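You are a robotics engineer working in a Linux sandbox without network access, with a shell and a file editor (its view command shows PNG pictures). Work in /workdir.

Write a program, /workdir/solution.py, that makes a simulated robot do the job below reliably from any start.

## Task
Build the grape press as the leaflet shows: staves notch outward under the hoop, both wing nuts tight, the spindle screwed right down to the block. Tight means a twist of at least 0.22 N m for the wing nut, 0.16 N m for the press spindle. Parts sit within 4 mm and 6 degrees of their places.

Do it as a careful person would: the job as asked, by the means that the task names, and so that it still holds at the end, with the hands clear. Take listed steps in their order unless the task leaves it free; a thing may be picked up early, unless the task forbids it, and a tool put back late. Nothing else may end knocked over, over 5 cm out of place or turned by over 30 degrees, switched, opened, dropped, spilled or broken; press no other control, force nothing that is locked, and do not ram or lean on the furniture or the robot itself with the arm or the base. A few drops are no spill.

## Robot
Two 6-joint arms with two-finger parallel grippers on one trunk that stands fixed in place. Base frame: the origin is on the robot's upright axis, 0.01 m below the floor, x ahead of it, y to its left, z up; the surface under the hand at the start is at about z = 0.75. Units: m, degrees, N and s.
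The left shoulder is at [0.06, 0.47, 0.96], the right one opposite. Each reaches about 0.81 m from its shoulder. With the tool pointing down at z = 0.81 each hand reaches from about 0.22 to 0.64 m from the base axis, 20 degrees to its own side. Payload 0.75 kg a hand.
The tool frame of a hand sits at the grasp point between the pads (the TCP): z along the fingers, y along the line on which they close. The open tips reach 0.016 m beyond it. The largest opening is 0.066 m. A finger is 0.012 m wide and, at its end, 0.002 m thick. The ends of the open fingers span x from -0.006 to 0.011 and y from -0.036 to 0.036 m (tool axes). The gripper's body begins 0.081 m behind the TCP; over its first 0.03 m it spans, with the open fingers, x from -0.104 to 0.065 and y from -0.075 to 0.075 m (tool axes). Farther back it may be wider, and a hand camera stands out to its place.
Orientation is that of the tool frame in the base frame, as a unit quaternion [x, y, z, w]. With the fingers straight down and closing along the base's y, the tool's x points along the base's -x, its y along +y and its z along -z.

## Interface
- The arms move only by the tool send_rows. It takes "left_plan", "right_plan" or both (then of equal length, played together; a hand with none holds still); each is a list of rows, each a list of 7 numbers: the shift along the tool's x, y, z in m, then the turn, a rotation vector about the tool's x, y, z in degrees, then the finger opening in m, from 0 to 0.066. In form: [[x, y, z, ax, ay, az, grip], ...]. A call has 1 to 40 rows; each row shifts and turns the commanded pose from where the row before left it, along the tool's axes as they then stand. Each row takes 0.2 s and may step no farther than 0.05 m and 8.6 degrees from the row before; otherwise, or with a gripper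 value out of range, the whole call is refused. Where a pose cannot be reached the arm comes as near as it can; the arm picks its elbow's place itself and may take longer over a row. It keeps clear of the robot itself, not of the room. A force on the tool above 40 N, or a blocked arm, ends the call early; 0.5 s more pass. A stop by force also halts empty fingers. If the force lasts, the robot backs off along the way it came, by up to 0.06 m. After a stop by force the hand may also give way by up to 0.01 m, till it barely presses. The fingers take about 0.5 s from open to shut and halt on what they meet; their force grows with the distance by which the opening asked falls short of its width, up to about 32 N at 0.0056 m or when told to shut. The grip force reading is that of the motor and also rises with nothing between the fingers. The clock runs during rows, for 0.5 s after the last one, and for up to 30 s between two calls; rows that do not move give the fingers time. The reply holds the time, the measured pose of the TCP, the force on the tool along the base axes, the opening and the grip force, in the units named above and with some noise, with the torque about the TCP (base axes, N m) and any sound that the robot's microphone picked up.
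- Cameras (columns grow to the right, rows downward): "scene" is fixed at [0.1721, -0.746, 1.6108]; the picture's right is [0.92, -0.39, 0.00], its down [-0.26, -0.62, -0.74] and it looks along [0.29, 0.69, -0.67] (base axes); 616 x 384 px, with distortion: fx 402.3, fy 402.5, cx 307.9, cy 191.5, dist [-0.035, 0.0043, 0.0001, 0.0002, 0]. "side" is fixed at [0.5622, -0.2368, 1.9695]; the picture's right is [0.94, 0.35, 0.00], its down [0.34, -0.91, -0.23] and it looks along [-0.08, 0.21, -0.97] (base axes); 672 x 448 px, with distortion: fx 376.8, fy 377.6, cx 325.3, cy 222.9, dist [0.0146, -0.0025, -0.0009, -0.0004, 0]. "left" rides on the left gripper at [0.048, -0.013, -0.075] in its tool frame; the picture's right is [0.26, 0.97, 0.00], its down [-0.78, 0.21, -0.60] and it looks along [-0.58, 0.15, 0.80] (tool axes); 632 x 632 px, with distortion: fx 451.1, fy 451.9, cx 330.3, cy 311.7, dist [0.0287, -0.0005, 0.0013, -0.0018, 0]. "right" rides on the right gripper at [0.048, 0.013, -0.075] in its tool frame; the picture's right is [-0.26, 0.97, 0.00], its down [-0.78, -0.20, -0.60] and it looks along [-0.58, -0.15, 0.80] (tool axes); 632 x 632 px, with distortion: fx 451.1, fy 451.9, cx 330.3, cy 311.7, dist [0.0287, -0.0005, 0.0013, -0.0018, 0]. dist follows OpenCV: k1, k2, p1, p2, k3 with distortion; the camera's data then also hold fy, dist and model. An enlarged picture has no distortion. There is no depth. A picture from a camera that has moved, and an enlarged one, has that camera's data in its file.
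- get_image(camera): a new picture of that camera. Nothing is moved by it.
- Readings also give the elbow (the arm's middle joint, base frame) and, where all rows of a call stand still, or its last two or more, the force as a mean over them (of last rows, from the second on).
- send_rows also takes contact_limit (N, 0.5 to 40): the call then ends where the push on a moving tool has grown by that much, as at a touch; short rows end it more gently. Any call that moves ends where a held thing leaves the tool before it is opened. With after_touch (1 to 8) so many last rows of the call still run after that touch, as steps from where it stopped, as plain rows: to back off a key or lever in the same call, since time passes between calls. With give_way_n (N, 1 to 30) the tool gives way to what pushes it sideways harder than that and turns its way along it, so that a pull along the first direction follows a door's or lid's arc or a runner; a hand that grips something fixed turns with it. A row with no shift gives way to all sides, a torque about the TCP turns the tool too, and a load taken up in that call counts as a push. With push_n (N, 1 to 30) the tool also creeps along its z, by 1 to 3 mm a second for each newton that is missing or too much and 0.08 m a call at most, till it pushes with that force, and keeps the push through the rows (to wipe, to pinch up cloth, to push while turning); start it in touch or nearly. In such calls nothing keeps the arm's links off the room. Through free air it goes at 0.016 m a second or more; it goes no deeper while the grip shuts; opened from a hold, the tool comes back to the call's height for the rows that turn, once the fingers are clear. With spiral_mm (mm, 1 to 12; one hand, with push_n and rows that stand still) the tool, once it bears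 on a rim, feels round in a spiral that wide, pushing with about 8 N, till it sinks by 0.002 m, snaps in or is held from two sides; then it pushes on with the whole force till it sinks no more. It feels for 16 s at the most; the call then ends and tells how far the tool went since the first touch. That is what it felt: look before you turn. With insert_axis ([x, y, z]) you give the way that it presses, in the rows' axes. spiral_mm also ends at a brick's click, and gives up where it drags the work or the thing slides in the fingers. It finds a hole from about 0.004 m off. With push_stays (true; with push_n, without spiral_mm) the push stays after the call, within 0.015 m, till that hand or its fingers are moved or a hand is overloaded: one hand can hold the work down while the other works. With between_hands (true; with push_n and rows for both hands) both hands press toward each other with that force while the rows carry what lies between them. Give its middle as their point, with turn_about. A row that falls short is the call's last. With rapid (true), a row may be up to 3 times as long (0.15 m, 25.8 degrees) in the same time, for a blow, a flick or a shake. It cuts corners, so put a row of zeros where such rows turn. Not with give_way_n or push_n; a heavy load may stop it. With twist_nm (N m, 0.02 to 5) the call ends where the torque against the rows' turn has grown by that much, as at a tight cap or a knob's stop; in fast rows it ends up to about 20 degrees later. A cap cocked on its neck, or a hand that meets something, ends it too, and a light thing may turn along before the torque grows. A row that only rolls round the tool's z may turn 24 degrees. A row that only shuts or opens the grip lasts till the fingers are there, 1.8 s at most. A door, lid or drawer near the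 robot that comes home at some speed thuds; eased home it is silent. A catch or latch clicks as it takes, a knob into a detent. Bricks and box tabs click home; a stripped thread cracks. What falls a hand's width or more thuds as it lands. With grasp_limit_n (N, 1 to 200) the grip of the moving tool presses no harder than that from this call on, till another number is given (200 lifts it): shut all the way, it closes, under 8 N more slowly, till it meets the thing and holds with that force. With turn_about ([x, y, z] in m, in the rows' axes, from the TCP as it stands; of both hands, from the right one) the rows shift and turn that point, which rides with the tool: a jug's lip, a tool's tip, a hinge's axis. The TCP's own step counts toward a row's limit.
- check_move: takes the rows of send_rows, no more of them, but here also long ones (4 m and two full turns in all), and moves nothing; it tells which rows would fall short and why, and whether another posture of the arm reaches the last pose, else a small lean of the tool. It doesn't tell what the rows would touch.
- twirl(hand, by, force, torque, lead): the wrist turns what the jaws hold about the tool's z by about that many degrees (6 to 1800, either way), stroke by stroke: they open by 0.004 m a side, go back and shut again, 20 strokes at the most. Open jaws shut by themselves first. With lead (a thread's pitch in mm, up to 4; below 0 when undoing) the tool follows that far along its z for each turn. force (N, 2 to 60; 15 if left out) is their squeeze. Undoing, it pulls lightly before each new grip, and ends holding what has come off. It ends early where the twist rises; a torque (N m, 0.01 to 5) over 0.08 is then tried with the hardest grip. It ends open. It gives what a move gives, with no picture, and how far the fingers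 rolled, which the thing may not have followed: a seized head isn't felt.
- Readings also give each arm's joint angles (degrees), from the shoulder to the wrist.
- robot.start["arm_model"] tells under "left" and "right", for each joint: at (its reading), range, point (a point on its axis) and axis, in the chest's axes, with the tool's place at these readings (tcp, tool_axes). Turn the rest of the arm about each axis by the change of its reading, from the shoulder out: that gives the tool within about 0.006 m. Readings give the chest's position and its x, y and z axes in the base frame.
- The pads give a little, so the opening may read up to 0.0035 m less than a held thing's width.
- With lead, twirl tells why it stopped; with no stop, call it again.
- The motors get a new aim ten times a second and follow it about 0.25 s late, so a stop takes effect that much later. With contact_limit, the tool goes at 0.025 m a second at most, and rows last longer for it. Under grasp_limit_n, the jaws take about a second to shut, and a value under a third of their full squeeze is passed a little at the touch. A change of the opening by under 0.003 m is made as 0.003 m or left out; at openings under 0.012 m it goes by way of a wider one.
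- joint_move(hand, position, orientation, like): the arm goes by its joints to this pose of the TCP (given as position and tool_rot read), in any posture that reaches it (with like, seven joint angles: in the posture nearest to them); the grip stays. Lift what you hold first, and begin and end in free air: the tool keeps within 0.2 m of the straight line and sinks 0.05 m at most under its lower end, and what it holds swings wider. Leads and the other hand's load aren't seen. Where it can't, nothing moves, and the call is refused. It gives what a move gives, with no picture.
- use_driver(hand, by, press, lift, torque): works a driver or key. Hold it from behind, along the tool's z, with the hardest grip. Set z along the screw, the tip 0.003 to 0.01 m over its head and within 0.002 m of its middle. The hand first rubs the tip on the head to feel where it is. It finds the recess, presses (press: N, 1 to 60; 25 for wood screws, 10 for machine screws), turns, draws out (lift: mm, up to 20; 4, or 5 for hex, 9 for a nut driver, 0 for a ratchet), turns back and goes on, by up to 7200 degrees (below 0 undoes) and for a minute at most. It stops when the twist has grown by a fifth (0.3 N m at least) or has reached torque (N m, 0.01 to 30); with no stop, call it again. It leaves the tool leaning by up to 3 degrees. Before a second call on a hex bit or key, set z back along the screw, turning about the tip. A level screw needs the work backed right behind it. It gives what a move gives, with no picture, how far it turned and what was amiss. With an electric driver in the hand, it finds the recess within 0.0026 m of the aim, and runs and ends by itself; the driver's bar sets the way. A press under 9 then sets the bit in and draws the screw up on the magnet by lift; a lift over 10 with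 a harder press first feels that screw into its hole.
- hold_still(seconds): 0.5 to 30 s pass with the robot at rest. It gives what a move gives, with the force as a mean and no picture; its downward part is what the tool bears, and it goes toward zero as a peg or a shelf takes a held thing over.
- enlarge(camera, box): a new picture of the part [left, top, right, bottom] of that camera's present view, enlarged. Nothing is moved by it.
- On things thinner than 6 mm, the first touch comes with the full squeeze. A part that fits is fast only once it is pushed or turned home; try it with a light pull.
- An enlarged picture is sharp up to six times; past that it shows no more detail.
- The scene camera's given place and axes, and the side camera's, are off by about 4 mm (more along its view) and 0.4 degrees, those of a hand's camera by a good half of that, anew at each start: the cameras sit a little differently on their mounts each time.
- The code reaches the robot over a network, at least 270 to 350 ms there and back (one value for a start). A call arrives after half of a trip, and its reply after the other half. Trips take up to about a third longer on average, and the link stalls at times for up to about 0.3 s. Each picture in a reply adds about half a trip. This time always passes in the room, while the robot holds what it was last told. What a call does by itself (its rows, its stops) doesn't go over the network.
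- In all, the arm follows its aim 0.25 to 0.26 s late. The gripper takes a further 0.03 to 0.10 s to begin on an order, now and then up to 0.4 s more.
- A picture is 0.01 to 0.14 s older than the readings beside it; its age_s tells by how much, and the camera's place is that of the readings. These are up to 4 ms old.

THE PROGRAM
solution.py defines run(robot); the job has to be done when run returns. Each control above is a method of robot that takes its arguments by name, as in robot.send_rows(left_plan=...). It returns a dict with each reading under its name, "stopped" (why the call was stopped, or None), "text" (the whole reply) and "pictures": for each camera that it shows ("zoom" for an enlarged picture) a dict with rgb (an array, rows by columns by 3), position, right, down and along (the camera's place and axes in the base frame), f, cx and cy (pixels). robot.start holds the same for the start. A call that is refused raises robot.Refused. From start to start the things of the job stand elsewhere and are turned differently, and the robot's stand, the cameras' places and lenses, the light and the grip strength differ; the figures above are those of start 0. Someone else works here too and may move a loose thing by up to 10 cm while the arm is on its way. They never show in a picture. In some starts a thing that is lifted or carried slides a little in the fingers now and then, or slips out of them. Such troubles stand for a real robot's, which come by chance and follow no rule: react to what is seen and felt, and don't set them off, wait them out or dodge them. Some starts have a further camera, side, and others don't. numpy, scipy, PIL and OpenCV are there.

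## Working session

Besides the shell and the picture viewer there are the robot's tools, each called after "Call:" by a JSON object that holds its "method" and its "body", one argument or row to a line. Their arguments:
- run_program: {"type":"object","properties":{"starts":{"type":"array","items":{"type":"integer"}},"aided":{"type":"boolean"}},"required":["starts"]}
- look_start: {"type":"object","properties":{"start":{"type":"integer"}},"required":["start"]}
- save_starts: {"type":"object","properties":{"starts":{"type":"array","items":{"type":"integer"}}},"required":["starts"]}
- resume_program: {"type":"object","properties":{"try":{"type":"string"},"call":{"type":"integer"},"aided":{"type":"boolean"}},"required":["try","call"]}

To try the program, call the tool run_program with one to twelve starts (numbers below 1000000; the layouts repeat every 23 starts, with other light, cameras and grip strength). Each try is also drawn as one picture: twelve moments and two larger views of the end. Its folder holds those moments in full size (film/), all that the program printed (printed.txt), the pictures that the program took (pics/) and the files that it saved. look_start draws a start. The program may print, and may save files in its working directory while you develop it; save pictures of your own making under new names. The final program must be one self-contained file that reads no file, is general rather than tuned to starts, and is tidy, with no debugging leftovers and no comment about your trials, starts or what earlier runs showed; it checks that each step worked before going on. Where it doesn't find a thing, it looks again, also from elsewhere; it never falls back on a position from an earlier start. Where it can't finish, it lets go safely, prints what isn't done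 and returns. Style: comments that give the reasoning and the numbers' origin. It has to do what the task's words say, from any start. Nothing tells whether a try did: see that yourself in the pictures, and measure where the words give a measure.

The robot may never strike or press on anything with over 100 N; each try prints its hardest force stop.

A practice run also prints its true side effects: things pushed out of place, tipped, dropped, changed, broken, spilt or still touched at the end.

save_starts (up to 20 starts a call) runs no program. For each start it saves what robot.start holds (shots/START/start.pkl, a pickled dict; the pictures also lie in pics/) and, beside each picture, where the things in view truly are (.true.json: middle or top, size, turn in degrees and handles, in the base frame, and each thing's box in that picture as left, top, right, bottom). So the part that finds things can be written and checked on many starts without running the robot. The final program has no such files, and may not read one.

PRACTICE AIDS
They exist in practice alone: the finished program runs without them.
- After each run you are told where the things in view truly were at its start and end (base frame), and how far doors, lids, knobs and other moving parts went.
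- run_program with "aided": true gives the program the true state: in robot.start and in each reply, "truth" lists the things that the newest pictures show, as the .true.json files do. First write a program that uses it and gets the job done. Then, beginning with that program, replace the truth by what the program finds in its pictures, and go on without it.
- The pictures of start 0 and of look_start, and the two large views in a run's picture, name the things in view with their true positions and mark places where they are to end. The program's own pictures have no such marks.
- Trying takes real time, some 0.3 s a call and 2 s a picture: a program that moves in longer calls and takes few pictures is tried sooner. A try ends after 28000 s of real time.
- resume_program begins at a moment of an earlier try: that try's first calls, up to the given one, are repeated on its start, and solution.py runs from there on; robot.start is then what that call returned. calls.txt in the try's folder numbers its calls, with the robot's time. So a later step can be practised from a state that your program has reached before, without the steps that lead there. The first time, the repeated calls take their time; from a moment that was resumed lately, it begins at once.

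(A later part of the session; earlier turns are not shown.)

```bash
cd /workdir; cat src/p2_vision.py
```

```text
# ---------------------------------------------------------------------------------------------
# Seeing. A "body" is a pair (mesh, pose).
# ---------------------------------------------------------------------------------------------

SQUARE = 130  # over a square of table this wide, a thing shows much the same outline
SLACKS = (2, 3, 4, 6, 9, 14, 20)  # pixels by which an outline may miss an edge in a coarse search


def hidden(points, bodies):
    """Which points lie behind a body; both are given in the camera's frame."""
    out = np.zeros(len(points), bool)
    rays = points / norm(points, axis=1, keepdims=True)
    for mesh, pose in bodies:
        middle = apply(pose, mesh.middle)
        near = np.flatnonzero(~out & (middle @ middle - (rays @ middle) ** 2 < mesh.radius ** 2))
        if len(near):
            quads, normals = mesh.quads @ pose[:3, :3].T + place_of(pose), mesh.normals @ pose[:3, :3].T
            plane = (normals * quads[:, 0]).sum(1)
            quads, normals, plane = (np.float32(a[plane < 0]) for a in (quads, normals, plane))
            some = np.float32(points[near])
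            behind = some @ normals.T < plane - 0.2
            for side in np.cross(quads, np.roll(quads, -1, 1)).transpose(1, 2, 0):
                behind &= some @ side <= 0
            out[near] = behind.any(1)
    return out


class View:
    """A picture without distortion, and the pose of its camera."""

    def __init__(self, picture):
        self.rgb, self.f = np.ascontiguousarray(picture['rgb'], np.uint8), picture['f']
        self.centre = np.array([picture['cx'], picture['cy']])
        self.size = np.array(self.rgb.shape[1::-1])
        self.free = np.full(self.rgb.shape[:2], 255, np.uint8)  # 0 where the robot is in the way
        if picture.get('dist') is not None:
            lens, ideal = (np.array([[self.f, 0, self.centre[0]], [0, fy, self.centre[1]], [0, 0, 1]])
                           for fy in (picture.get('fy', self.f), self.f))
            self.rgb, self.free = (cv2.undistort(image, lens, np.array(picture['dist'], float), None, ideal)
                                   for image in (self.rgb, self.free))
        self.free = cv2.erode(self.free // 255, np.ones((11, 11)), borderValue=0)
        self.pose = shift(1000 * np.array(picture['position']))
        axes = np.c_[picture['right'], picture['down'], picture['along']]
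        self.pose[:3, :3] = Rotation.from_matrix(axes).as_matrix()
        # The logarithm makes edges independent of the light; the 60 keeps dark grain out.
        self.image = np.log(cv2.GaussianBlur(np.float32(self.rgb), (0, 0), 0.8) + 60)
        self.blockers = [(STAND.mesh, np.eye(4))]  # bodies of the robot
        self.open, self.edges, self.tint, self.maps = self.free, None, None, {}  # for searching

    def pixels(self, seen):
        """Pixels of points in the camera's frame."""
        return seen[..., :2] / np.maximum(seen[..., 2:], 1) * self.f + self.centre

    def project(self, points):
        return self.pixels(apply(inv(self.pose), points))

    def shows(self, pixels):
        column, row = np.clip(pixels, 0, self.size - 1).astype(int).T
        return self.free[row, column] > 0

    def blot(self, points, margin):
        """Ignore what lies behind a convex piece of the robot."""
        hull = cv2.convexHull(np.int32(np.clip(self.project(points), -20000, 20000)))
        cv2.fillConvexPoly(self.free, hull, 0)
        cv2.polylines(self.free, [hull], True, 0, 2 * margin)

    def outline(self, bodies, others=(), spacing=6, whole=False):
        """Points on the bodies' visible edges, so many pixels apart, and the edges' normals in the picture.

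        whole: also those behind the robot or beyond the picture's border.
        """
        to_camera = inv(self.pose)
        seen = [(mesh, to_camera @ pose) for mesh, pose in [*bodies, *others, *([] if whole else self.blockers)]]
        ends = []
        for mesh, pose in seen[:len(bodies)]:
            eye = place_of(inv(pose)) - mesh.edges[:, :1]
            first, second = ((eye * mesh.edges[:, 2:]).sum(2) > 0).T
            ends.append(mesh.edges[(first != second) | (mesh.sharp & first), :2] @ pose[:3, :3].T + place_of(pose))
        ends = np.concatenate(ends)
        ends = ends[ends[..., 2].max(1) > 25]
        for near, far in (ends[:, 0], ends[:, 1]), (ends[:, 1], ends[:, 0]):  # cut 20 mm before the lens
            cut = near[:, 2] < 20
            near[cut] += (far - near)[cut] * (20 - near[cut, 2:]) / (far - near)[cut, 2:]
        along = self.pixels(ends[:, 1]) - self.pixels(ends[:, 0])
        length = norm(along, axis=1) + 1e-9
        marks = np.arange(spacing / 2, length.sum() - 1e-6, spacing)
        edge = np.searchsorted(np.cumsum(length), marks)
        back = (np.cumsum(length)[edge] - marks) / length[edge]
        share = np.c_[back, 1 - back] / ends[edge, :, 2]  # even steps in the picture, not in space
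        points = (ends[edge] * share[..., None]).sum(1) / share.sum(1, keepdims=True)
        normals = (along / length[:, None])[edge, ::-1] * [1, -1]
        keep = np.flatnonzero(self.shows(self.pixels(points)) | whole)
        keep = keep[~hidden(points[keep], seen)]
        return apply(self.pose, points[keep]), normals[keep]

    def slopes(self, points, normals, frame):
        """Pixels that outline points go along their normals for each mm or degree of a twist in a frame."""
        seen = apply(inv(self.pose), points)
        slope = np.c_[normals, -(normals * seen[:, :2]).sum(1) / seen[:, 2]] * self.f / seen[:, 2:]
        slope = slope @ self.pose[:3, :3].T @ frame[:3, :3]
        return np.c_[slope, np.radians(np.cross(apply(inv(frame), points), slope))]

    def match(self, points, normals, reach):
        """How far along its normal each outline point has an edge, and how clear that is (0 to 1)."""
        steps = np.arange(-reach - 2, reach + 3)
        line = self.project(points)[:, None] + normals[:, None] * steps[:, None]
        beside = normals[:, None, ::-1] * [2, -2]
        profile = sum(cv2.remap(self.image, np.float32(line + k * beside), None, cv2.INTER_LINEAR,
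                                borderMode=cv2.BORDER_REPLICATE) for k in (-1, 0, 1)) / 3
        change = norm(profile[:, 2:] - profile[:, :-2], axis=2)
        before, here, after, steps = change[:, :-2], change[:, 1:-1], change[:, 2:], steps[2:-2]
        peak = (here > before) & (here >= after) & self.shows(line[:, 2:-2]).T
        best = (peak * here / (here + 0.08) * np.exp(-0.5 * (steps / (0.6 * reach)) ** 2)).argmax(1)
        before, here, after, peak = (a[np.arange(len(best)), best] for a in (before, here, after, peak))
        between = np.clip(0.5 * (before - after) / np.minimum(before - 2 * here + after, -1e-9), -0.5, 0.5)
        return steps[best] + between, peak * here ** 2 / (here ** 2 + 0.06 ** 2)

    def prepare(self, bodies, tint, table):
        """For a search: rule out what these bodies and the robot cover, and map a tint against some table points."""
        self.open, self.maps = self.free.copy(), {}
        for mesh, pose in [*bodies, *self.blockers]:
            for quad in apply(inv(self.pose) @ pose, mesh.quads):
                if quad[:, 2].min() > 20:
                    cv2.fillConvexPoly(self.open, np.int32(self.pixels(quad)), 0)
        self.open = cv2.erode(self.open, np.ones((9, 9)))
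        colours = np.log(cv2.GaussianBlur(np.float32(self.rgb), (0, 0), 1.5) + 10).reshape(-1, 3)
        bare = self.spots(table, np.eye(4)[None])[0]
        bare = bare[self.open.take(bare) > 0]
        colours -= np.median(colours[bare] if len(bare) else colours, 0)
        self.tint = np.uint8(100 * np.clip(2 * colours @ np.float32(tint) - 0.5, 0, 1)) * self.open.ravel()

    def tinted(self, points, moves):
        """For each move of some points, the share that is in the open, and the share that has the tint."""
        spots = self.spots(points, moves)
        return self.open.take(spots).mean(1), self.tint.take(spots).mean(1) / 100

    def edge_maps(self, slack):
        """For eight directions: how clear an edge lies within so many pixels (0 to 100; 25 if unseen)."""
        if self.edges is None:
            dx, dy = (cv2.Sobel(self.image, cv2.CV_32F, *order, scale=0.25) for order in ((1, 0), (0, 1)))
            xx, xy, yy = (cv2.GaussianBlur(a @ np.ones(3, np.float32), (0, 0), 1)
                          for a in (dx * dx, dx * dy, dy * dy))
            even, odd = np.array([xx - yy, 2 * xy]) / (xx + yy + 0.05 ** 2)
            self.edges = [np.uint8(100 * np.maximum(even * np.cos(a) + odd * np.sin(a), 0) ** 2)
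                          for a in np.arange(8, dtype=np.float32) * np.pi / 4]
        if slack not in self.maps:
            disc = cv2.getStructuringElement(cv2.MORPH_ELLIPSE, (2 * slack + 1,) * 2)
            self.maps[slack] = np.where(self.open, [cv2.dilate(m * self.open, disc) for m in self.edges], 25)
        return self.maps[slack]

    def spots(self, points, moves):
        """For each move (row) and point (column), the number of its pixel."""
        seen = np.float32((inv(self.pose) @ moves)[:, :3]).transpose(1, 0, 2) @ np.float32(
            np.c_[points, np.ones(len(points))].T)
        scale = np.float32(self.f) / np.maximum(seen[2], 1)
        column, row = (np.int32(np.clip(seen[k] * scale + np.float32(self.centre[k] + 0.5), 0, int(self.size[k]) - 1))
                       for k in (0, 1))
        return row * int(self.size[0]) + column

    def score(self, points, normals, moves, slack):
        """For each move of an outline, the sum of the edge maps under it."""
        layer = np.int32(np.round(heading(normals) / 22.5) % 8 * self.size.prod())
        return self.edge_maps(slack).take(self.spots(points, moves) + layer).sum(1)


# move: takes the bodies to where they are seen. sureness: the inverse covariance of that move,
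# as a twist in the frame. support: the share of the outline on edges. count: its points in view.
Fit = namedtuple('Fit', 'move sureness support count')


def merit(fit):
    """Chance alone gives a support of about 0.15."""
    return (fit.support - 0.15) * np.sqrt(fit.count)


def refine(views, bodies, frame, doubt, others=(), move=np.eye(4), reaches=(6, 4, 3, 2, 2)):
    """Lay the bodies' outline on the nearest edges. doubt: how far they may be off, as a twist in the frame."""
    prior = np.diag(1 / np.square(doubt, dtype=float))
    for reach in reaches:
        found = []
        for view in views:
            points, normals = view.outline([(mesh, move @ pose) for mesh, pose in bodies], others, 5)
            if len(points):
                found.append((view.slopes(points, normals, frame), *view.match(points, normals, reach)))
        if not found:
            return Fit(move, np.zeros((6, 6)), 0, 0)
        slopes, offsets, clear = map(np.concatenate, zip(*found))
        so_far, step = untwist(inv(frame) @ move @ frame), np.zeros(6)
        for _ in range(6):
            miss = offsets - slopes @ step
            weighted = slopes.T * clear / (1 + (4 * miss / reach) ** 2)
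            step = np.linalg.solve(weighted @ slopes + prior, weighted @ offsets - prior @ so_far)
        move = frame @ twist(step) @ inv(frame) @ move
    return Fit(move, weighted @ slopes, np.mean(clear * (abs(miss) < 1)), len(miss))


def locate(views, bodies, frame, span, doubt, others=(), tries=3):
    """Search a grid of twists, span to either side, for the bodies, and refine the best few."""
    sparse = [view.outline(bodies, others, 5) for view in views]
    every = sum(len(points) for points, _ in sparse) // 200 + 1
    sparse = [(view, points[::every], normals[::every])
              for view, (points, normals) in zip(views, sparse) if len(points)]
    if not sparse:
        return Fit(np.eye(4), np.zeros((6, 6)), 0, 0)
    pace = np.sqrt(np.mean(np.concatenate([view.slopes(*outline, frame) for view, *outline in sparse]) ** 2, 0))
    for slack in SLACKS:
        halves = np.int32(np.multiply(span, pace) / (1.5 * slack) + 0.5)
        if np.prod(2 * halves + 1.0) < 20000:
            break
    cells = np.indices(2 * halves + 1).reshape(6, -1).T - halves
    moves = frame @ twist(cells / (halves + 0.5) * span) @ inv(frame)
    score = sum(view.score(*outline, moves, slack) for view, *outline in sparse)
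    fits = []
    while len(fits) < tries and (score.any() or not fits):
        best = score.argmax()
        score[abs(cells - cells[best]).max(1) <= 1] = 0
        fits.append(refine(views, bodies, frame, doubt, others, moves[best], (2 * slack + 2, slack + 3, 4, 3)))
    best = max(fits, key=merit)
    return refine(views, bodies, frame, doubt, others, best.move, (3, 2, 2))


def likeliest(views, kind, guesses, span, doubt, others=(), tries=3):
    """Locate a thing round each of some poses. Gives the pose and the fit of the best."""
    fits = [locate(views, [(kind.mesh, guess)], guess, span, doubt, others, tries) for guess in guesses]
    best = np.argmax([merit(fit) for fit in fits])
    return fits[best].move @ guesses[best], fits[best]


def hunches(views, kind, rests, centres):
    """Poses in which a thing may rest on the squares of table round some centres, the likeliest first."""
    found = []
    for centre, rest in itertools.product(centres, rests):
        size = norm(apply(rest, kind.mesh.corners)[:, :2], axis=1).max()
        n = int(SQUARE / (3.5 + size / 25))
        moves = shift(np.c_[(np.indices((n, n)).reshape(2, -1).T + 0.5 - n / 2) * SQUARE / n, np.zeros(n * n)])
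        probes = centre + place_of(moves[::7]) + apply(rest, kind.mesh.middle)
        scales = {view: view.f / norm(centre - place_of(view.pose)) for view in views}  # pixels to the mm
        seeing = [view for view in views if scales[view] > 0.5 and view.shows(view.project(probes)).any()]
        period = kind.period if lean(rest) < 10 else 360
        for angle in np.linspace(0, period, int(np.radians(period) * size * n / SQUARE / 1.6) + 1, endpoint=False):
            pose = shift(centre) @ yaw(angle) @ rest
            sights, tinted = sum((view.tinted(apply(pose, kind.few_dots), moves) for view in seeing),
                                 np.zeros((2, n * n)))
            likeness = tinted / (sights + 0.5)
            likely = np.flatnonzero(likeness > 0.25)
            if len(likely):
                score = np.zeros(n * n)
                for view in seeing:
                    outline = view.outline([(kind.mesh, pose)], (), scales[view] * kind.mesh.radius / 8, whole=True)
                    slack = min(SLACKS, key=lambda slack: abs(slack - 0.7 * scales[view] * SQUARE / n))
                    # Wood grain alone gives a mean of up to about 25.
                    score[likely] += np.maximum(view.score(*outline, moves[likely], slack) / len(outline[0]) - 25, 0)
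                score *= likeness ** 2 / np.sqrt(sights + 1)
                peaks = (score == cv2.dilate(score.reshape(n, n), np.ones((7, 7))).ravel()) & (score > 0.5)
                found += [(score[k], moves[k] @ pose) for k in np.flatnonzero(peaks)]
    taken = np.zeros((0, 4))
    for _, pose in sorted(found, key=lambda pair: -pair[0]):
        new = np.r_[apply(pose, kind.mesh.middle), heading(pose[:3, 0] + pose[:3, 2])]
        if not ((norm((taken - new)[:, :3], axis=1) < 15) & (abs(wrap(taken[:, 3] - new[3], 180)) < 35)).any():
            taken = np.vstack([taken, new])
            yield pose


def clearest(views, kind, pose, others):
    """The few views that show most of a thing."""
    worth = {}
    for view in views:
        to_camera = inv(view.pose)
        dots = apply(to_camera @ pose, kind.few_dots)
        shown = dots[view.shows(view.pixels(dots))]
        clear = ~hidden(shown, [(mesh, to_camera @ place) for mesh, place in [*others, *view.blockers]])
        worth[view] = (clear.sum() / len(dots)) ** 2 * view.f / norm(dots[0])
    return [view for view in sorted(views, key=worth.get)[-6:] if worth[view] > 0.2]


def recognise(views, kind, pose, span, others, loose=1):
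    """Fit a thing that rests near a pose, trying each way round that looks alike. Gives its pose and the fit.

    loose: how much less sure than on the bare table its height and lean are.
    """
    frame = shift(apply(pose, kind.mesh.middle))
    doubt = [span / 2, span / 2, 0.7 * loose, 0.3 * loose, 0.3 * loose, span]
    spin = min(np.degrees(span / kind.mesh.radius) + 4, 25)
    fits = [(twin, locate(views, [(kind.mesh, twin)], frame, [span, span, 0, 0, 0, spin], doubt, others))
            for twin in pose @ kind.twins if lean(twin) < 135]
    twin, fit = max(fits, key=lambda pair: merit(pair[1]) * (1.05 if pair is fits[0] else 1))
    return fit.move @ twin, fit
```

```bash
cd /workdir; cat src/p3_arm.py
```

```text
# ---------------------------------------------------------------------------------------------
# The hand, in the tool frame: from the task's figures and the fingers' outline in its camera
# ---------------------------------------------------------------------------------------------

WIDE_OPEN = 66
STRADDLE, LET_GO = 14, 4  # how much wider than a thing the fingers open to take it, and to leave it
TIP = np.array([3, 0, 15])  # the fingers' inner faces lean by 6 degrees, so they pinch at their ends


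def finger_loft(side, gap):
    root = [(-22.4, 5.7, -40), (15.9, 4.5, -25), (15.9, 21.1, -25), (-22.4, 27.1, -40)]
    end = [(-2, 0, 16.2), (8, 0, 16.6), (8, 1.7, 16.6), (-2, 1.7, 16.2)]
    loft = np.array([root, end, [np.mean(end, 0)] * 4])
    return ((loft + gap / 2 * Y) * [1, side, 1])[:, ::side]


KNUCKLE = Mesh([slab([(-22.4, -40), (-27, -48), (-19, -75), (19, -75), (27, -48), (26, -42), (23, -34), (15.9, -27)],
                     11.25) + 15.75 * Y])
FINGER_DOTS = Mesh([finger_loft(1, 0)]).dots(3)
FINGER_DOTS = np.concatenate([FINGER_DOTS[FINGER_DOTS[:, 2] > 0], Mesh([finger_loft(1, 0)]).dots(7),
                              KNUCKLE.dots(12)])
# Rail, wrist, and a housing opposite the camera with its bracket.
PALM = [prism([(-17, -75), (17, -75), (31, -13), (31, 13), (17, 75), (-17, 75), (-34, 13), (-34, -13)], -100, -75),
        cuboid(-36, 30, -30, 30, -220, -100), cuboid(-112, -62, -23, 23, -140, -92), cuboid(-62, -35, -13, 13, -140, -105)]
LINK = Mesh([lathe([(0, -20), (32, -20), (32, 310), (0, 310)], n=8)])  # upper arm or forearm
LINK_DOTS = LINK.dots(30)


def finger_dots(gap):
    finger = FINGER_DOTS + min(gap, WIDE_OPEN) / 2 * Y
    return np.concatenate([finger, finger * [1, -1, 1]])


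def aimed(point, way, tilt):
    """The tool with its fingertips at a point, leaning by tilt so that they point that way, camera below."""
    return shift(point) @ yaw(way) @ turn(np.multiply.outer(180 - tilt, Y)) @ shift(-TIP)


# ---------------------------------------------------------------------------------------------
# An arm
# ---------------------------------------------------------------------------------------------

# From joint to joint with the arm straight up, as robot.start["arm_model"] has them.
LINKS = [(0, 0, 0), (0, 0, 0), (59.55, 0, 300), (0, 0, 200), (0, 0, 100), (0, 0, 199.7)]
# Waist, shoulder, elbow, forearm roll, wrist pitch, wrist roll. The elbow and the wrist keep
# off straight, where the robot's force reading and its own solving for the joints go wild.
LOWEST = np.array([-100, -65, 34, -150, 11, -168])
HIGHEST = np.array([100, 70, 160, 150, 104, 168])
PARKED = np.array([-25, -35, 105, 0, 80, 0])
PRESS_LEAD = 0.3  # degrees at the shoulder for a newton at the tool
STALL = 4.5  # the lead, in degrees, at which the shoulder's motor has no more to give
SAG = np.array([0, -1.2, -0.2, 0, -0.1, 0])  # the lead with which a stop leaves the joints
ROW_GRAIN = np.array([0.1] * 3 + [0.01] * 3)  # the robot rounds a row to this
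# How far the readings may be off: the arm's stand (a twist), its joints, its camera's mount.
FAULT_SIZES = np.array([25, 25, 25, 1, 1, 1.5] + [1, 1, 1, 3, 3, 3] + [3, 3, 4, 0.3, 0.3, 0.3])


class Arm:
    """Knows where its tool truly is at given joint readings, and brings the joints to given readings."""

    def __init__(self, robot, name):
        self.robot, self.name, self.side = robot, name, 1 if name == 'left' else -1
        self.shoulder = np.array([60, 470 * self.side, 960])
        self.faults = np.zeros(18)
        self.sightings = []  # (joints, camera pose, frame, weights) from pictures of the press
        self.drag = np.zeros((2, 6))  # what the joints lag beyond the figures in lead(), either way
        self.ways = np.zeros(6)  # which way each went last
        self.held, self.in_hand = None, None  # a thing, and its pose in the tool frame
        self.opening = WIDE_OPEN
        self.read(robot.start)
        self.command = self.nominal(self.joints)
        self.mount = inv(self.command) @ View(robot.start['pictures'][name]).pose
        self.palm = Mesh(PALM + [cuboid(31, 65, -11, 11, -94, -73) + self.mount[1, 3] * Y])  # with the camera
        self.palm_dots = np.concatenate([self.palm.dots(14), self.palm.corners])

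    # Kinematics

    def hand(self, gap):
        """Dots all over the hand."""
        return np.concatenate([finger_dots(gap), self.palm_dots])

    def chain(self, joints):
        """The frames of the six joints, from the shoulder; the last is the tool."""
        roll, pose, frames = -self.side * Z, np.eye(4), []
        for link, axis, angle in zip(LINKS, (roll, Y, Y, roll, Y, roll), np.moveaxis(joints, -1, 0)):
            pose = pose @ shift(link) @ turn(np.multiply.outer(angle, axis))
            frames.append(pose)
        return np.array(frames)

    def nominal(self, joints):
        """The tool pose that the robot reads, and is to be told, at these joint readings."""
        return shift(self.shoulder) @ self.chain(joints)[-1]

    def frames(self, joints, faults=None):
        faults = self.faults if faults is None else faults
        return shift(self.shoulder) @ twist(faults[:6]) @ self.chain(joints + faults[6:12])

    @property
    def tool(self):
        return self.frames(self.joints)[-1]

    def camera(self, joints, faults=None):
        faults = self.faults if faults is None else faults
        return self.frames(joints, faults)[-1] @ self.mount @ twist(faults[12:])

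    def solve(self, tools):
        """The joint readings (elbow up, wrist bent down) for true tool poses; too far off gives a straight elbow."""
        tools = inv(shift(self.shoulder) @ twist(self.faults[:6])) @ tools
        wrist = apply(tools, np.negative(LINKS[5]))
        upper, fore, crook = norm(LINKS[2]), LINKS[3][2] + LINKS[4][2], np.arctan2(LINKS[2][0], LINKS[2][2])
        bend = np.arccos(np.clip(((wrist ** 2).sum(-1) - upper ** 2 - fore ** 2) / (2 * upper * fore), -1, 1))
        shoulder = np.degrees(np.arctan2(norm(wrist[..., :2], axis=-1), wrist[..., 2]) - crook
                              - np.arctan2(fore * np.sin(bend), upper + fore * np.cos(bend)))
        waist, elbow = heading(wrist), np.degrees(bend + crook)
        rest = turn(np.multiply.outer(-shoulder - elbow, Y)) @ yaw(-waist) @ tools
        joints = [-self.side * waist, shoulder, elbow, -self.side * heading(rest[..., :3, 2]), lean(rest),
                  -self.side * heading(rest[..., 2, :3] * [-1, 1, 1])]
        return np.stack(joints, -1) - self.faults[6:12]

    def line(self, start, end, step):
        """Joint readings along the straight way between two tool poses, the first left out."""
        way = untwist(inv(start) @ end)
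        count = int(max(norm(way[:3]), 4 * norm(way[3:])) / step) + 1
        return self.solve(start @ twist(np.linspace(0, 1, count + 1)[1:, None] * way))

    # Readings and calibration

    def read(self, reply):
        def get(what):
            return np.array(reply[f'{self.name}_{what}'], float)
        # The joints are read to 0.1 degrees, which is 1 mm at the tool; its place is read finer.
        joints = np.delete(get('joint angles'), 2)
        places = place_of(self.nominal(joints + np.vstack([np.zeros(6), 0.01 * np.eye(6)])))
        slopes = (places[1:] - places[0]) / 0.01
        self.joints = joints + slopes @ np.linalg.solve(slopes.T @ slopes + 10 * np.eye(3),
                                                        1000 * get('position') - places[0])
        self.gap, self.torque = 1000 * get('finger_gap'), get('torque')
        self.stopped = reply.get('stopped')

    def look(self):
        view = View(self.robot.get_image(camera=self.name)['pictures'][self.name])
        view.pose, view.joints = self.camera(self.joints), self.joints
        for side in (-1, 1):
            view.blot(apply(self.tool, finger_loft(side, self.gap).reshape(-1, 3)), 7)
            view.blot(apply(self.tool, (KNUCKLE.corners + self.gap / 2 * Y) * [1, side, 1]), 7)
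        return view

    def bodies(self):
        frames = self.frames(self.joints)
        fingers = Mesh([finger_loft(side, self.gap) for side in (-1, 1)])
        return [(LINK, frames[1]), (LINK, frames[2]), (self.palm, frames[5]), (fingers, frames[5]),
                (KNUCKLE, frames[5] @ shift(self.gap / 2 * Y)), (KNUCKLE, frames[5] @ shift(-(self.gap / 2 + 31.5) * Y))]

    def sight(self, view, fit, frame):
        """Note where a picture of the press shows the camera to be."""
        # No one picture counts for more than 0.3 mm and 0.07 degrees, which the readings are good for.
        spread = inv(fit.sureness + 1e-6 * np.eye(6)) + np.diag([0.3] * 3 + [0.07] * 3) ** 2
        self.sightings.append((view.joints, inv(fit.move) @ view.pose, frame, np.linalg.cholesky(inv(spread)).T))

    def calibrate(self):
        """Find the constant faults that best explain the sightings; gives how far each is then off, in spreads."""
        joints, cameras, frames, weights = map(np.array, zip(*self.sightings))

        def misses(faults):
            off = untwist(inv(frames) @ self.camera(joints, faults) @ inv(cameras) @ frames)
            return (weights @ off[..., None])[..., 0]

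        prior = np.diag(1 / FAULT_SIZES ** 2)
        for tolerance in (30, 10, 4, 4, 4):
            miss = misses(self.faults)
            slopes = np.array([(misses(self.faults + step) - miss).ravel() for step in 0.01 * np.eye(18)]) / 0.01
            weighted = slopes / np.repeat(1 + (norm(miss, axis=1) / tolerance) ** 2, 6)
            self.faults = self.faults + np.linalg.solve(weighted @ slopes.T + prior,
                                                        -prior @ self.faults - weighted @ miss.ravel())
        return norm(misses(self.faults), axis=1)

    # Moving

    def burden(self, joints, kg):
        """The lead that the shoulder needs to lift. It grows with how far out elbow, wrist and tool are."""
        frames = self.chain(joints)
        elbow, wrist, tool = (place_of(frames[[2, 4, 5]]) * frames[0][..., :3, 0]).sum(-1) / 1000
        return 5.8 * wrist - 1.7 * elbow + (1 + 4.7 * kg) * tool - 0.37

    def lead(self, burden, ways):
        """By how much the command must lead each joint to keep it moving that way (-1 to 1).

        The figures are the gaps between command and reading after slow moves through free air.
        """
        up = np.array([-0.13, -burden, -0.55, -0.06, -0.3, -0.03]) + self.drag[0]
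        down = np.array([0.13, -burden / 7, -0.1, 0.06, -0.05, 0.03]) + self.drag[1]
        return (up + down) / 2 + (down - up) / 2 * ways

    def send(self, commands, opening=None, **limits):
        """Play rows through the given poses, as the robot reads them. False if the call was stopped."""
        self.opening = self.opening if opening is None else float(np.clip(opening, 0, WIDE_OPEN))
        rows = []
        for command in commands:
            way = untwist(inv(self.command) @ command)
            count = int(max(norm(way[:3]) / 49, norm(way[3:]) / 8.5)) + 1  # a row's limits
            for pose in self.command @ twist(np.linspace(0, 1, count + 1)[1:, None] * way):
                step = np.round(untwist(inv(self.command) @ pose) / ROW_GRAIN) * ROW_GRAIN
                self.command = self.command @ twist(step)
                rows.append([*(step[:3] / 1000).tolist(), *step[3:].tolist(), self.opening / 1000])
        for first in range(0, len(rows), 40):
            self.read(self.robot.send_rows(**{f'{self.name}_plan': rows[first:first + 40]}, **limits))
            if self.stopped:
                self.command = self.nominal(self.joints + SAG)
            if self.held and self.gap < 0.6:
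                lost, self.held = self.held, None
                lost.pose = self.tool @ self.in_hand
                raise Lost(lost)
            if self.stopped:
                return False
        return True

    def follow(self, path, opening=None, press=0, **limits):
        """Take the joints through a list of readings, leading each by its friction.

        press: newtons with which the shoulder is to bear down beyond that, where something holds it up.
        """
        # In a small move, a joint that stays keeps most of its lead: taking it back jolts the others.
        small = abs(path[-1] - self.joints).max() < 2
        commands, before, ways = [], self.joints, np.clip(self.ways, -0.7, 0.7) * small
        ways[1] = 1 if press else ways[1]
        for joints, burden in zip(path, self.burden(np.array(path), self.held.kind.kg if self.held else 0)):
            push = np.tanh((joints - before) / 0.08)
            ways = ways * (1 - abs(push)) + push
            lead = self.lead(burden, ways) + [0, press * PRESS_LEAD, 0, 0, 0, 0]
            if not commands and len(path) > 1:  # take up the slack first, so that all joints start together
                commands.append(before + lead)
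            # Near its stall the shoulder lifts only slowly, and sticks unless the elbow jiggles it.
            spare, rise = STALL - burden, max(before[1] - joints[1], 0)
            for step in np.linspace(before, joints, int(rise / max(0.4, 2 * spare - 0.5)) + 2)[1:]:
                jiggle = 0.4 * (-1) ** len(commands) if spare < 0.8 and rise > 0.4 else 0
                commands.append(step + lead + [0, 0, jiggle, 0, 0, 0])
            before = joints
        self.ways = ways
        # The still row at the end lets the arm come to rest before it is read.
        return self.send(self.nominal(np.array(commands + [before + lead])), opening, **limits)

    def travel(self, path, opening=None):
        """Follow a path through free air, and learn from where the joints end how much they lag."""
        arrived = self.follow(path, opening)
        if arrived:
            lag = (path[-1] - self.joints) / 2
            # The shoulder's two ways lie far apart and are learnt one by one.
            share = np.ones((2, 6))
            share[:, 1] = self.ways[1] < -0.9, self.ways[1] > 0.9
            self.drag = np.clip(self.drag + share * lag, -1.3, 1)
        return arrived

    def error(self, tool, point):
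        """What the tool lacks to a pose: the shift of a point of it, and the turn, in base axes."""
        return np.r_[apply(tool, point) - apply(self.tool, point), untwist(tool @ inv(self.tool))[3:]]

    def nudge(self, tool, point, slack):
        """Joint readings that put a point of the tool over its place, within slack in height and angle.

        Shoulder and elbow stick and jerk, so they are left alone where waist and wrist can do it.
        """
        slopes = np.array([self.error(pose, point) for pose in self.frames(self.joints + 0.1 * np.eye(6))[5]]) / 0.1
        weights, error = np.array([20, 20, 1 / slack[0]] + [1 / slack[1]] * 3), self.error(tool, point)
        for moving in ([0, 3, 4, 5], [0, 1, 3, 4, 5]):
            step = np.zeros(6)
            step[moving] = np.linalg.lstsq((slopes[moving] * weights).T, error * weights, rcond=None)[0]
            if norm((error - step @ slopes) * weights) < 1 and abs(step).max() < 3:
                return self.joints + step
        return self.solve(tool)

    def settle(self, tool, point=TIP, within=(1, 2, 1), tries=8):
        """Nudge the tool to a pose till a point of it is within so much sideways, in height and in angle."""
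        for attempt in range(tries + 1):
            error = self.error(tool, point)
            if np.less([norm(error[:2]), abs(error[2]), norm(error[3:])], within).all():
                return True
            if attempt < tries:
                far = norm(error * [1, 1, 1, 4, 4, 4]) > 10
                self.travel(self.line(self.tool, tool, 10) if far else
                            [self.nudge(tool, point, 0.7 * np.array(within[1:]))])
        return False

    def grip(self, opening, **limits):
        self.send([self.command] * 2, opening, **limits)

    def jump(self, joints):
        """Go by the joints, which also makes the commanded pose known."""
        self.command = self.nominal(joints)
        self.read(self.robot.joint_move(hand=self.name, position=(place_of(self.command) / 1000).tolist(),
                                        orientation=Rotation.from_matrix(self.command[:3, :3]).as_quat().tolist(),
                                        like=np.insert(joints, 2, 0).tolist()))


def in_reach(joints, give=0):
    return ((joints > LOWEST - give) & (joints < HIGHEST + give / 2)).all(-1)


def sweep(stops, arm):
    """Joint readings from stop to stop, about a row apart, starting and ending gently."""
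    fine = np.concatenate([np.linspace(a, b, 30) for a, b in zip(stops, stops[1:])])
    poses = arm.nominal(fine)
    steps = untwist(inv(poses[:-1]) @ poses[1:])
    rows = np.r_[0, np.cumsum(np.maximum(norm(steps[:, :3], axis=1) / 42, norm(steps[:, 3:], axis=1) / 8) + 1e-9)]
    count = int(rows[-1] + 2.4)
    pace = np.minimum(1, np.minimum(np.arange(count) + 1, count - np.arange(count)) / 2.5)
    marks = np.cumsum(pace) / pace.sum() * rows[-1]
    return np.array([np.interp(marks, rows, joint) for joint in fine.T]).T
```

```bash
cd /workdir; cat src/p4_plan.py
```

```text
# ---------------------------------------------------------------------------------------------
# Planning. Costs have no unit: about 1 is "a little awkward", infinite is "can't be done".
# ---------------------------------------------------------------------------------------------

AMPLE = 25  # room enough for fast moves, in which the soft arm is off its path by up to 15 mm
RUNG = 15  # between the heights of a way up
REGRASP_COST = 8
TABLE_SIDE = 540  # this far to either side of the press, a thing is well on the table
STEPS_UP = shift(np.outer([0, 25], Z))  # the hand comes and goes from straight above


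def room(points, things, slack=0):
    """For each thing (row) and each set of points (column), their distance, up to AMPLE."""
    out = np.full((len(things), len(points)), float(AMPLE))
    points, slack = np.float32(points), np.broadcast_to(slack, points.shape[:2])
    low, high = points.min((0, 1)), points.max((0, 1))
    for gaps, thing in zip(out, things):
        mesh = thing.kind.mesh
        if norm(thing.middle - np.clip(thing.middle, low, high)) < mesh.radius + AMPLE:
            local = apply(np.float32(inv(thing.pose)), points)
            near = (abs(local - np.float32(mesh.middle)) < np.ptp(mesh.corners, axis=0) / 2 + AMPLE).all(-1)
            apart = np.min([distance(solid, *local[near].T) for solid in thing.kind.solids], 0)
            if thing.kind is STAVE and thing.seat is not None:
                apart += 4  # loose in its pocket, its top gives way by that much to a fingertip
            np.minimum.at(gaps, np.nonzero(near)[0], apart - slack[near])
    return out


def slack_of(hand):
    """The room that dots of the hand need: behind the fingertips they stand farther apart, and a wrong angle tells more."""
    return np.clip(0.07 * (16 - hand[:, 2]), 0, 6)


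def strain(joints, give=0):
    """The cost of postures near a straight elbow or wrist, or near the end of the shoulder's or the roll's range."""
    _, shoulder, elbow, _, wrist, roll = np.moveaxis(joints, -1, 0)
    excess = [(shoulder - 66) / 2, (62 - elbow) / 7, (35 - wrist) / 12, (abs(roll) - 145) / 15]
    return np.where(in_reach(joints, give), (np.maximum(excess, 0) ** 2).sum(0), np.inf)


def crowding(gap):
    return np.where(gap > 1, (5 / np.maximum(gap, 1)) ** 2, np.inf)


def grasp_cost(arm, tools, kg=0, give=0):
    """The cost of pinching from above, best with a level closing line, and of lifting; obstacles aside."""
    cost = np.full(tools.shape[:-2], np.inf)
    fair = (tools[..., 2, 2] < -0.1 + 0.02 * give) & (abs(tools[..., 2, 1]) < 0.45)
    fair &= norm(apply(tools, np.negative(LINKS[5])) - arm.shoulder, axis=-1) < 640  # saves time
    if fair.any():
        # The camera sees a held thing best from below the fingers, with the tool leaning by some 30 degrees.
        tilt = np.degrees(np.arctan2(-tools[fair][:, 2, 0], -tools[fair][:, 2, 2]))
        joints = arm.solve(tools[fair])
        heavy = np.maximum(arm.burden(joints, kg) - (STALL - 1), 0) / 0.3
        cost[fair] = strain(joints, give) + ((tilt - 30) / 35) ** 2 + (4 * tools[fair][:, 2, 1]) ** 2 + heavy ** 2
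    return cost


@functools.cache
def grasps_of(kind):
    """Tool poses in a thing's frame, all round each pinch where the fingers are clear of it, their widths and costs."""
    found = []
    for (point, line, width, cost, bite), sign in itertools.product(kind.pinches, (1, -1)):
        frame = shift(point) @ yaw(heading(sign * line) - 90) @ turn(90 * sign * line[2] * X)
        step = 2.5 if cost >= REGRASP_COST else 7.5  # a last resort serves where reach is tight
        tools = frame @ aimed(ORIGIN, 0, np.arange(-180, 180, step)) @ shift(bite * Z)
        clear = room(apply(tools, finger_dots(width + STRADDLE)), [Thing(kind, np.eye(4))])[0] > 0
        found += [(tool, width, cost) for tool in tools[clear]]
    return [np.array(column) for column in zip(*found)]


def way_up(arm, tool, foot=TIP):
    """Joint readings that take a point of the tool, the foot of what it holds, straight up rung by rung.

    Where the elbow would have to straighten, the tool leans back about that point instead: a degree
    gains some 4 mm. High up, where that no longer helps, the shoulder alone lifts on.
    """
    wrist = apply(tool, np.negative(LINKS[5]))
    shoulder = arm.shoulder + arm.faults[:3]
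    leans = turn(np.outer(np.arange(0, 25, 0.25), apply(yaw(heading(wrist - shoulder)), -Y)), apply(tool, foot))
    rises = np.arange(20)[:, None] * RUNG * Z
    near = norm(apply(leans, wrist) + rises[:, None] - shoulder, axis=2) < max(587, norm(wrist - shoulder) + 2)
    joints = arm.solve(shift(rises) @ leans[near.argmax(1)] @ tool)
    last = int(np.cumprod((near.any(1) & in_reach(joints, 8))[1:]).sum())
    joints[last:] = joints[last]
    joints[last:, 1] -= np.arange(20 - last) * np.degrees(RUNG / norm(place_of(tool) - shoulder))
    return joints


# One carry: the tool's pose in the thing's frame, the pinch's width, the thing's pose once it is
# pinched, where it is to go, and whether that is a goal rather than a spot on the table.
Carry = namedtuple('Carry', 'cost arm grasp width start target final')


def straddle(thing, carry):
    """The opening with which the fingers come down round a thing; where they stand askew to it, a wider one."""
    if np.allclose(carry.start, thing.pose):
        return carry.width + STRADDLE
    openings = carry.width + STRADDLE + np.arange(0, 40, 4)
    gaps = room(apply(carry.start @ carry.grasp, list(map(finger_dots, openings))), [thing])[0]
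    return openings[(gaps >= min(gaps.max(), 5)).argmax()]


class Scene:
    """What stands where, and which moves that leaves."""

    def __init__(self, arms, base):
        self.arms, self.base, self.things = arms, base, [base]
        self.table, self.stand = base.pose[2, 3], Thing(STAND, np.eye(4))

    def others(self, *left_out):
        held = [arm.held for arm in self.arms]
        return [thing for thing in (*self.things, self.stand) if thing not in left_out and thing not in held]

    def bodies(self, *left_out):
        return [thing.body for thing in self.others(self.stand, *left_out)]

    def unseated(self, kind):
        return [thing for thing in self.things if thing.kind is kind and thing.seat is None]

    def at_press(self, thing):
        return (abs(apply(inv(self.base.pose), thing.middle)[:2]) < [90, 135]).all()

    def missing(self, kind):
        return STOCK.get(kind, 1) - sum(thing.kind is kind for thing in self.things)

    def leeway(self, arm, joints):
        """For each posture, the room round forearm, open hand and what it holds."""
        frames = arm.frames(joints)
        dots = [arm.hand(arm.gap), apply(arm.in_hand, arm.held.kind.dots)] if arm.held else [arm.hand(WIDE_OPEN)]
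        points = np.concatenate([apply(frames[5], np.concatenate(dots)), apply(frames[2], LINK_DOTS)], 1)
        return np.minimum(room(points, self.others()).min(0), points[..., 2].min(1) - self.table)

    def route(self, arm, tool):
        """Joint readings that take the arm to a tool pose: up as far as needed, across, and down."""
        up, down = (way_up(arm, end, place_of(arm.in_hand) if arm.held else TIP) for end in (arm.tool, tool))
        # Along the way the arm needs to be no freer than it ever gets above its ends.
        free = [self.leeway(arm, way) for way in (up, down)]
        needed = min(AMPLE, *(gaps.max() for gaps in free)) - 2
        first, last = (np.flatnonzero(gaps > needed)[::2] for gaps in free)
        heights = [arm.frames(way)[5, :, 2, 3] for way in (up, down)]
        for i, j in sorted(itertools.product(first, last), key=lambda pair: sum(pair) + max(pair)):
            if arm.held and heights[0][i] < heights[1][j] - RUNG and i < first[-1]:
                continue  # a loaded shoulder falls behind, so it does its lifting first
            across = sweep([up[i], down[j]], arm)
            if self.leeway(arm, np.linspace(up[i], down[j], 2 * len(across))).min() > needed - 1:
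                return np.concatenate([up[1:i + 1], across, down[:j][::-1]])
        return np.concatenate([up[1:], sweep([up[-1], PARKED, down[-1]], arm), down[-2::-1]])

    def way_in(self, arm):
        """Joint readings that slide the held thing over the table till it is near enough for the shoulder to lift."""
        kind, liftable = arm.held.kind, STALL - 0.85
        if arm.burden(arm.joints, kind.kg) < liftable:
            return []
        inward = apply(yaw(heading(arm.shoulder - place_of(arm.tool))), X)
        tools = yaw(np.arange(-20, 21), arm.shoulder)[:, None] @ shift(np.outer(np.arange(16) * 12, inward)) @ arm.tool
        joints, dots = arm.solve(tools), np.concatenate([arm.hand(arm.gap), apply(arm.in_hand, kind.dots)])
        # Raised a little, so that what it lies on does not count.
        gaps = np.array([room(apply(above(row, 8), dots), self.others()).min(0) for row in tools])
        aside = abs((tools @ arm.in_hand)[..., 1, 3] - self.base.pose[1, 3])
        free = (gaps > min(gaps[20, 0] - 2, 12)) & in_reach(joints, 8) & (aside < max(aside[20, 0] + 5, TABLE_SIDE))
        unseen, ways, queue = set(map(tuple, np.argwhere(free))), {(20, 0): []}, [(20, 0)]
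        for i, j in queue:
            for cell in (i, j + 1), (i - 1, j + 1), (i + 1, j + 1), (i - 1, j), (i + 1, j):
                if cell in unseen and cell not in ways:
                    ways[cell] = ways[i, j] + [joints[cell]]
                    queue.append(cell)
        burdens = np.maximum(arm.burden(joints, kind.kg), liftable)
        return ways[min(ways, key=lambda cell: burdens[cell] + len(ways[cell]) / 500)]

    def reach_costs(self, kind, poses):
        """The cost of each grasp (last axis) for each arm with a thing at each pose (first axis), on a bare table.

        In place of a pose there may be a row of them, one for each grasp.
        """
        tools = poses.reshape(len(poses), -1, 4, 4) @ grasps_of(kind)[0]
        lows = [(tools[..., 2, :3] @ arm.palm.corners.T).min(-1) + tools[..., 2, 3] for arm in self.arms]
        return np.stack([np.where(low > self.table + 6, grasp_cost(arm, tools, kind.kg), np.inf)
                         for arm, low in zip(self.arms, lows)], 1)

    def first_pinches(self, thing):
        """For each arm and grasp: the cost of taking a thing where it is, and its pose once it is pinched.

        A thin part that no hand can face squarely is pinched askew, and then swivels to fit the fingers.
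        """
        grasps, widths, _ = grasps_of(thing.kind)
        tips, angles = apply(thing.pose @ grasps, TIP), np.arange(-40, 41, 10)
        poses = shift(tips) @ yaw(angles)[:, None] @ shift(-tips) @ thing.pose
        askew = np.where(widths < 15, REGRASP_COST + abs(angles[:, None, None]) / 4, np.inf)
        askew[angles == 0] = 0
        costs = self.reach_costs(thing.kind, poses) + askew
        return costs.min(0), poses[costs.argmin(0), np.arange(len(grasps))]

    def obstacle_cost(self, hand, tool, thing, others):
        points, slack = apply(STEPS_UP @ tool, hand), slack_of(hand)
        if min(room(points, [thing], slack / 2).min(), (points[0, :, 2] - slack).min() - self.table) < -0.5:
            return np.inf
        return float(crowding(room(points, others, slack).min()))

    def spots(self, thing):
        """Poses on free patches of the table, within easy reach, in which a thing can be set down."""
        places = np.array([(x, self.base.pose[1, 3] + y, self.table + 10)
                           for x in range(290, 600, 30) for y in range(-480, 481, 30)])
        size = norm(thing.kind.mesh.corners[:, :2], axis=1).max() + (25 if thing.kind is SPINDLE else 0)
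        disc = np.concatenate([apply(yaw(np.arange(0, 360, 15)), r * X) for r in np.linspace(5, size + 30, 5)])
        gaps = [room(places[:, None] + rings, self.others(thing)).min(0) for rings in (disc * size / (size + 30), disc)]
        reach = norm([places - arm.shoulder for arm in self.arms], axis=2)
        cost = crowding(gaps[0] / 3) + crowding(gaps[1] + 30) * 50 + np.maximum(240 + size - places[:, 0], 0) / 10
        chosen = []
        for wanted in (reach.max(0), reach[0], reach[1]) * 2:  # handy for both arms, for the left, for the right
            best = np.argmin(cost + ((wanted - 480) / 80) ** 2)
            if np.isfinite(cost[best]):
                chosen.append(places[best] - 10 * Z)
            cost = np.where(norm(places - places[best], axis=1) < 70, np.inf, cost)
        rests = [thing.kind.rests[0]]  # as it is meant to stand, or as it lies
        if abs(lean(thing.pose) - lean(rests[0])) > 45:
            rests.append(max(thing.kind.rests, key=lambda rest: rest[2, :3] @ thing.pose[2, :3]))
        turns = yaw(np.arange(0, 360 if lean(np.array(rests)).max() > 10 else thing.kind.period or 1, 15))
        return np.array([shift(place) @ way @ rest for place in chosen for way in turns for rest in rests]
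                        ).reshape(-1, 4, 4)

    def plan(self, thing, goals, goal_costs=0, limit=np.inf, regrasps=0):
        """The first carry of the cheapest way, with up to so many regrasps, to get a thing to a goal; or None.

        Costs start out without obstacles; those of the best way are filled in until it stays the best.
        """
        if not len(goals):
            return None
        kind, others, first_spot = thing.kind, self.others(thing), 1 + len(goals)
        grasps, widths, doubts = grasps_of(kind)
        poses = np.concatenate([thing.pose[None], goals] + ([self.spots(thing)] if regrasps else []))
        first, starts = self.first_pinches(thing)
        cost, checked = np.concatenate([first[None], self.reach_costs(kind, poses[1:])]) + doubts / 2, set()
        for k, arm in enumerate(self.arms):
            if arm.held is thing:  # the grasp it has counts as one more, and may go a little past the limits
                checked.add((0, k, len(grasps)))
                grasps, widths = np.concatenate([grasps, inv(arm.in_hand)[None]]), np.r_[widths, arm.gap]
                cost = np.pad(cost[1:], [(1, 0), (0, 0), (0, 1)], constant_values=np.inf)
                cost[:, k, -1] = np.r_[0, grasp_cost(arm, poses[1:] @ grasps[-1], kind.kg, 6)]
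        cost[1:first_spot] += np.reshape(goal_costs, (-1, 1, 1))
        if kind in (NUT, SPINDLE) and np.allclose(place_of(goals), place_of(goals[0])):
            # The goals are turns about a thread, and the first stroke must be long for it to catch.
            blocked = [np.roll(cost[1:first_spot], k, 0) > 7 for k in range(len(goals) // 3 + 1)]
            cost[1:first_spot] += 20 * np.maximum.accumulate(blocked).mean(0) ** 2
        while True:
            # What is still to pay once the thing is at a pose, with no regrasp left, with one, and so on.
            to_pay = [np.r_[np.inf, np.zeros(len(goals)), np.full(len(poses) - first_spot, np.inf)][:, None, None]]
            for _ in range(regrasps):
                onward = (cost[first_spot:] + (cost + to_pay[-1]).min(0)).min((1, 2), keepdims=True)
                to_pay.append(np.concatenate([to_pay[0][:first_spot], REGRASP_COST + onward]))
            nodes, stop = [], 0
            while not 0 < stop < first_spot:
                start, total = stop, cost[stop] + cost + to_pay.pop()
                if total.min() >= limit:
                    return None
                stop, k, g = np.unravel_index(total.argmin(), total.shape)
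                if not nodes:
                    carry = Carry(total.min(), self.arms[k], grasps[g], widths[g],
                                  thing.pose if self.arms[k].held else starts[k, g], poses[stop], stop < first_spot)
                nodes += [(start, k, g), (stop, k, g)]
            if checked.issuperset(nodes):
                return carry
            for stop, k, g in set(nodes) - checked:
                pose, opening = poses[stop], widths[g] + (LET_GO if stop < first_spot else STRADDLE)
                if stop == 0:
                    pose, opening = carry.start, straddle(thing, carry)
                    before, after = room(apply(np.array([thing.pose, pose]), kind.dots), others).T
                    if (after < np.minimum(before - 0.5, 3)).any():  # it would swivel into something
                        cost[0, k, g] = np.inf
                cost[stop, k, g] += self.obstacle_cost(self.arms[k].hand(opening), pose @ grasps[g],
                                                       Thing(kind, poses[stop]), others)
            checked.update(nodes)

    def pocket_costs(self, pockets):
        """For each set of filled pockets (as bits), the least cost of filling the rest.

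        Staves that are in get in the hand's way at the other pockets, so the order matters.
        """
        staves = [Thing(STAVE, pocket, pocket) for pocket in pockets]
        fixed = [thing for thing in self.things if thing.kind is not STAVE]
        grasps, widths, doubts = grasps_of(STAVE)
        loose = self.unseated(STAVE)
        # A grasp that few staves offer where they stand has to be got on a free spot.
        at_once = np.sort(self.reach_costs(STAVE, np.array([thing.pose for thing in loose])), 0)[2]
        fetch = np.minimum(at_once, REGRASP_COST + self.reach_costs(STAVE, self.spots(loose[0])).min(0))
        filled = (np.arange(256)[:, None] >> np.arange(8)) % 2 == 1
        step = np.full((256, 8), 1000.0)
        costs = self.reach_costs(STAVE, pockets) + fetch + doubts
        for k, arm, g in np.argwhere(np.isfinite(costs)):
            hand = self.arms[arm].hand(widths[g] + LET_GO)
            gaps = room(apply(STEPS_UP @ pockets[k] @ grasps[g], hand), staves + fixed, slack_of(hand)).min(1)
            gap = np.minimum(np.where(filled, gaps[:8], AMPLE).min(1), gaps[8:].min())
            step[:, k] = np.minimum(step[:, k], costs[k, arm, g] + crowding(gap))
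        rest = np.zeros(256)
        for bits in range(254, -1, -1):
            rest[bits] = min(step[bits, k] + rest[bits | 1 << k] for k in np.flatnonzero(~filled[bits]))
        return rest

    def viewpoints(self, arm, body, near):
        """Tool poses from which the hand's camera sees a body, the closest to it and to a posture first."""
        mesh, pose = body
        point = apply(pose, mesh.middle)
        ways = heading(point - arm.shoulder) + np.arange(-160, 161, 20)
        away, way, tilt = (a.ravel() for a in np.meshgrid([0, 40, 90, 160], ways, np.arange(-10, 71, 10)))
        tools = gazing(arm, point, max(140, 2.2 * mesh.radius + 50) + away, way, tilt)
        joints = arm.solve(tools)
        cost = strain(joints) / 2 + away / 50 + ((tilt - 25) / 30) ** 2 + abs(joints - near).max(1) / 40
        ends = np.linspace(0, 0.9, 10)[:, None]
        for k in np.argsort(cost)[:np.isfinite(cost).sum()]:
            sight = point + (place_of(tools[k] @ arm.mount) - point) * (1 - ends)
            blockers = [thing for thing in self.others() if thing.seat is None and norm(thing.middle - point) > 20]
            if self.leeway(arm, joints[k:k + 1])[0] >= AMPLE - 1 and room(sight[None], blockers).min(initial=9) > 5:
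                yield tools[k]


def gazing(arm, point, away, way, tilt):
    """Tool poses with a point so far from the camera, in the upper half of its picture, clear of the fingers."""
    seen = apply(arm.mount, np.multiply.outer(away, [0, -0.27, 0.96]))
    return aimed(point, way, tilt) @ shift(TIP - seen)
```

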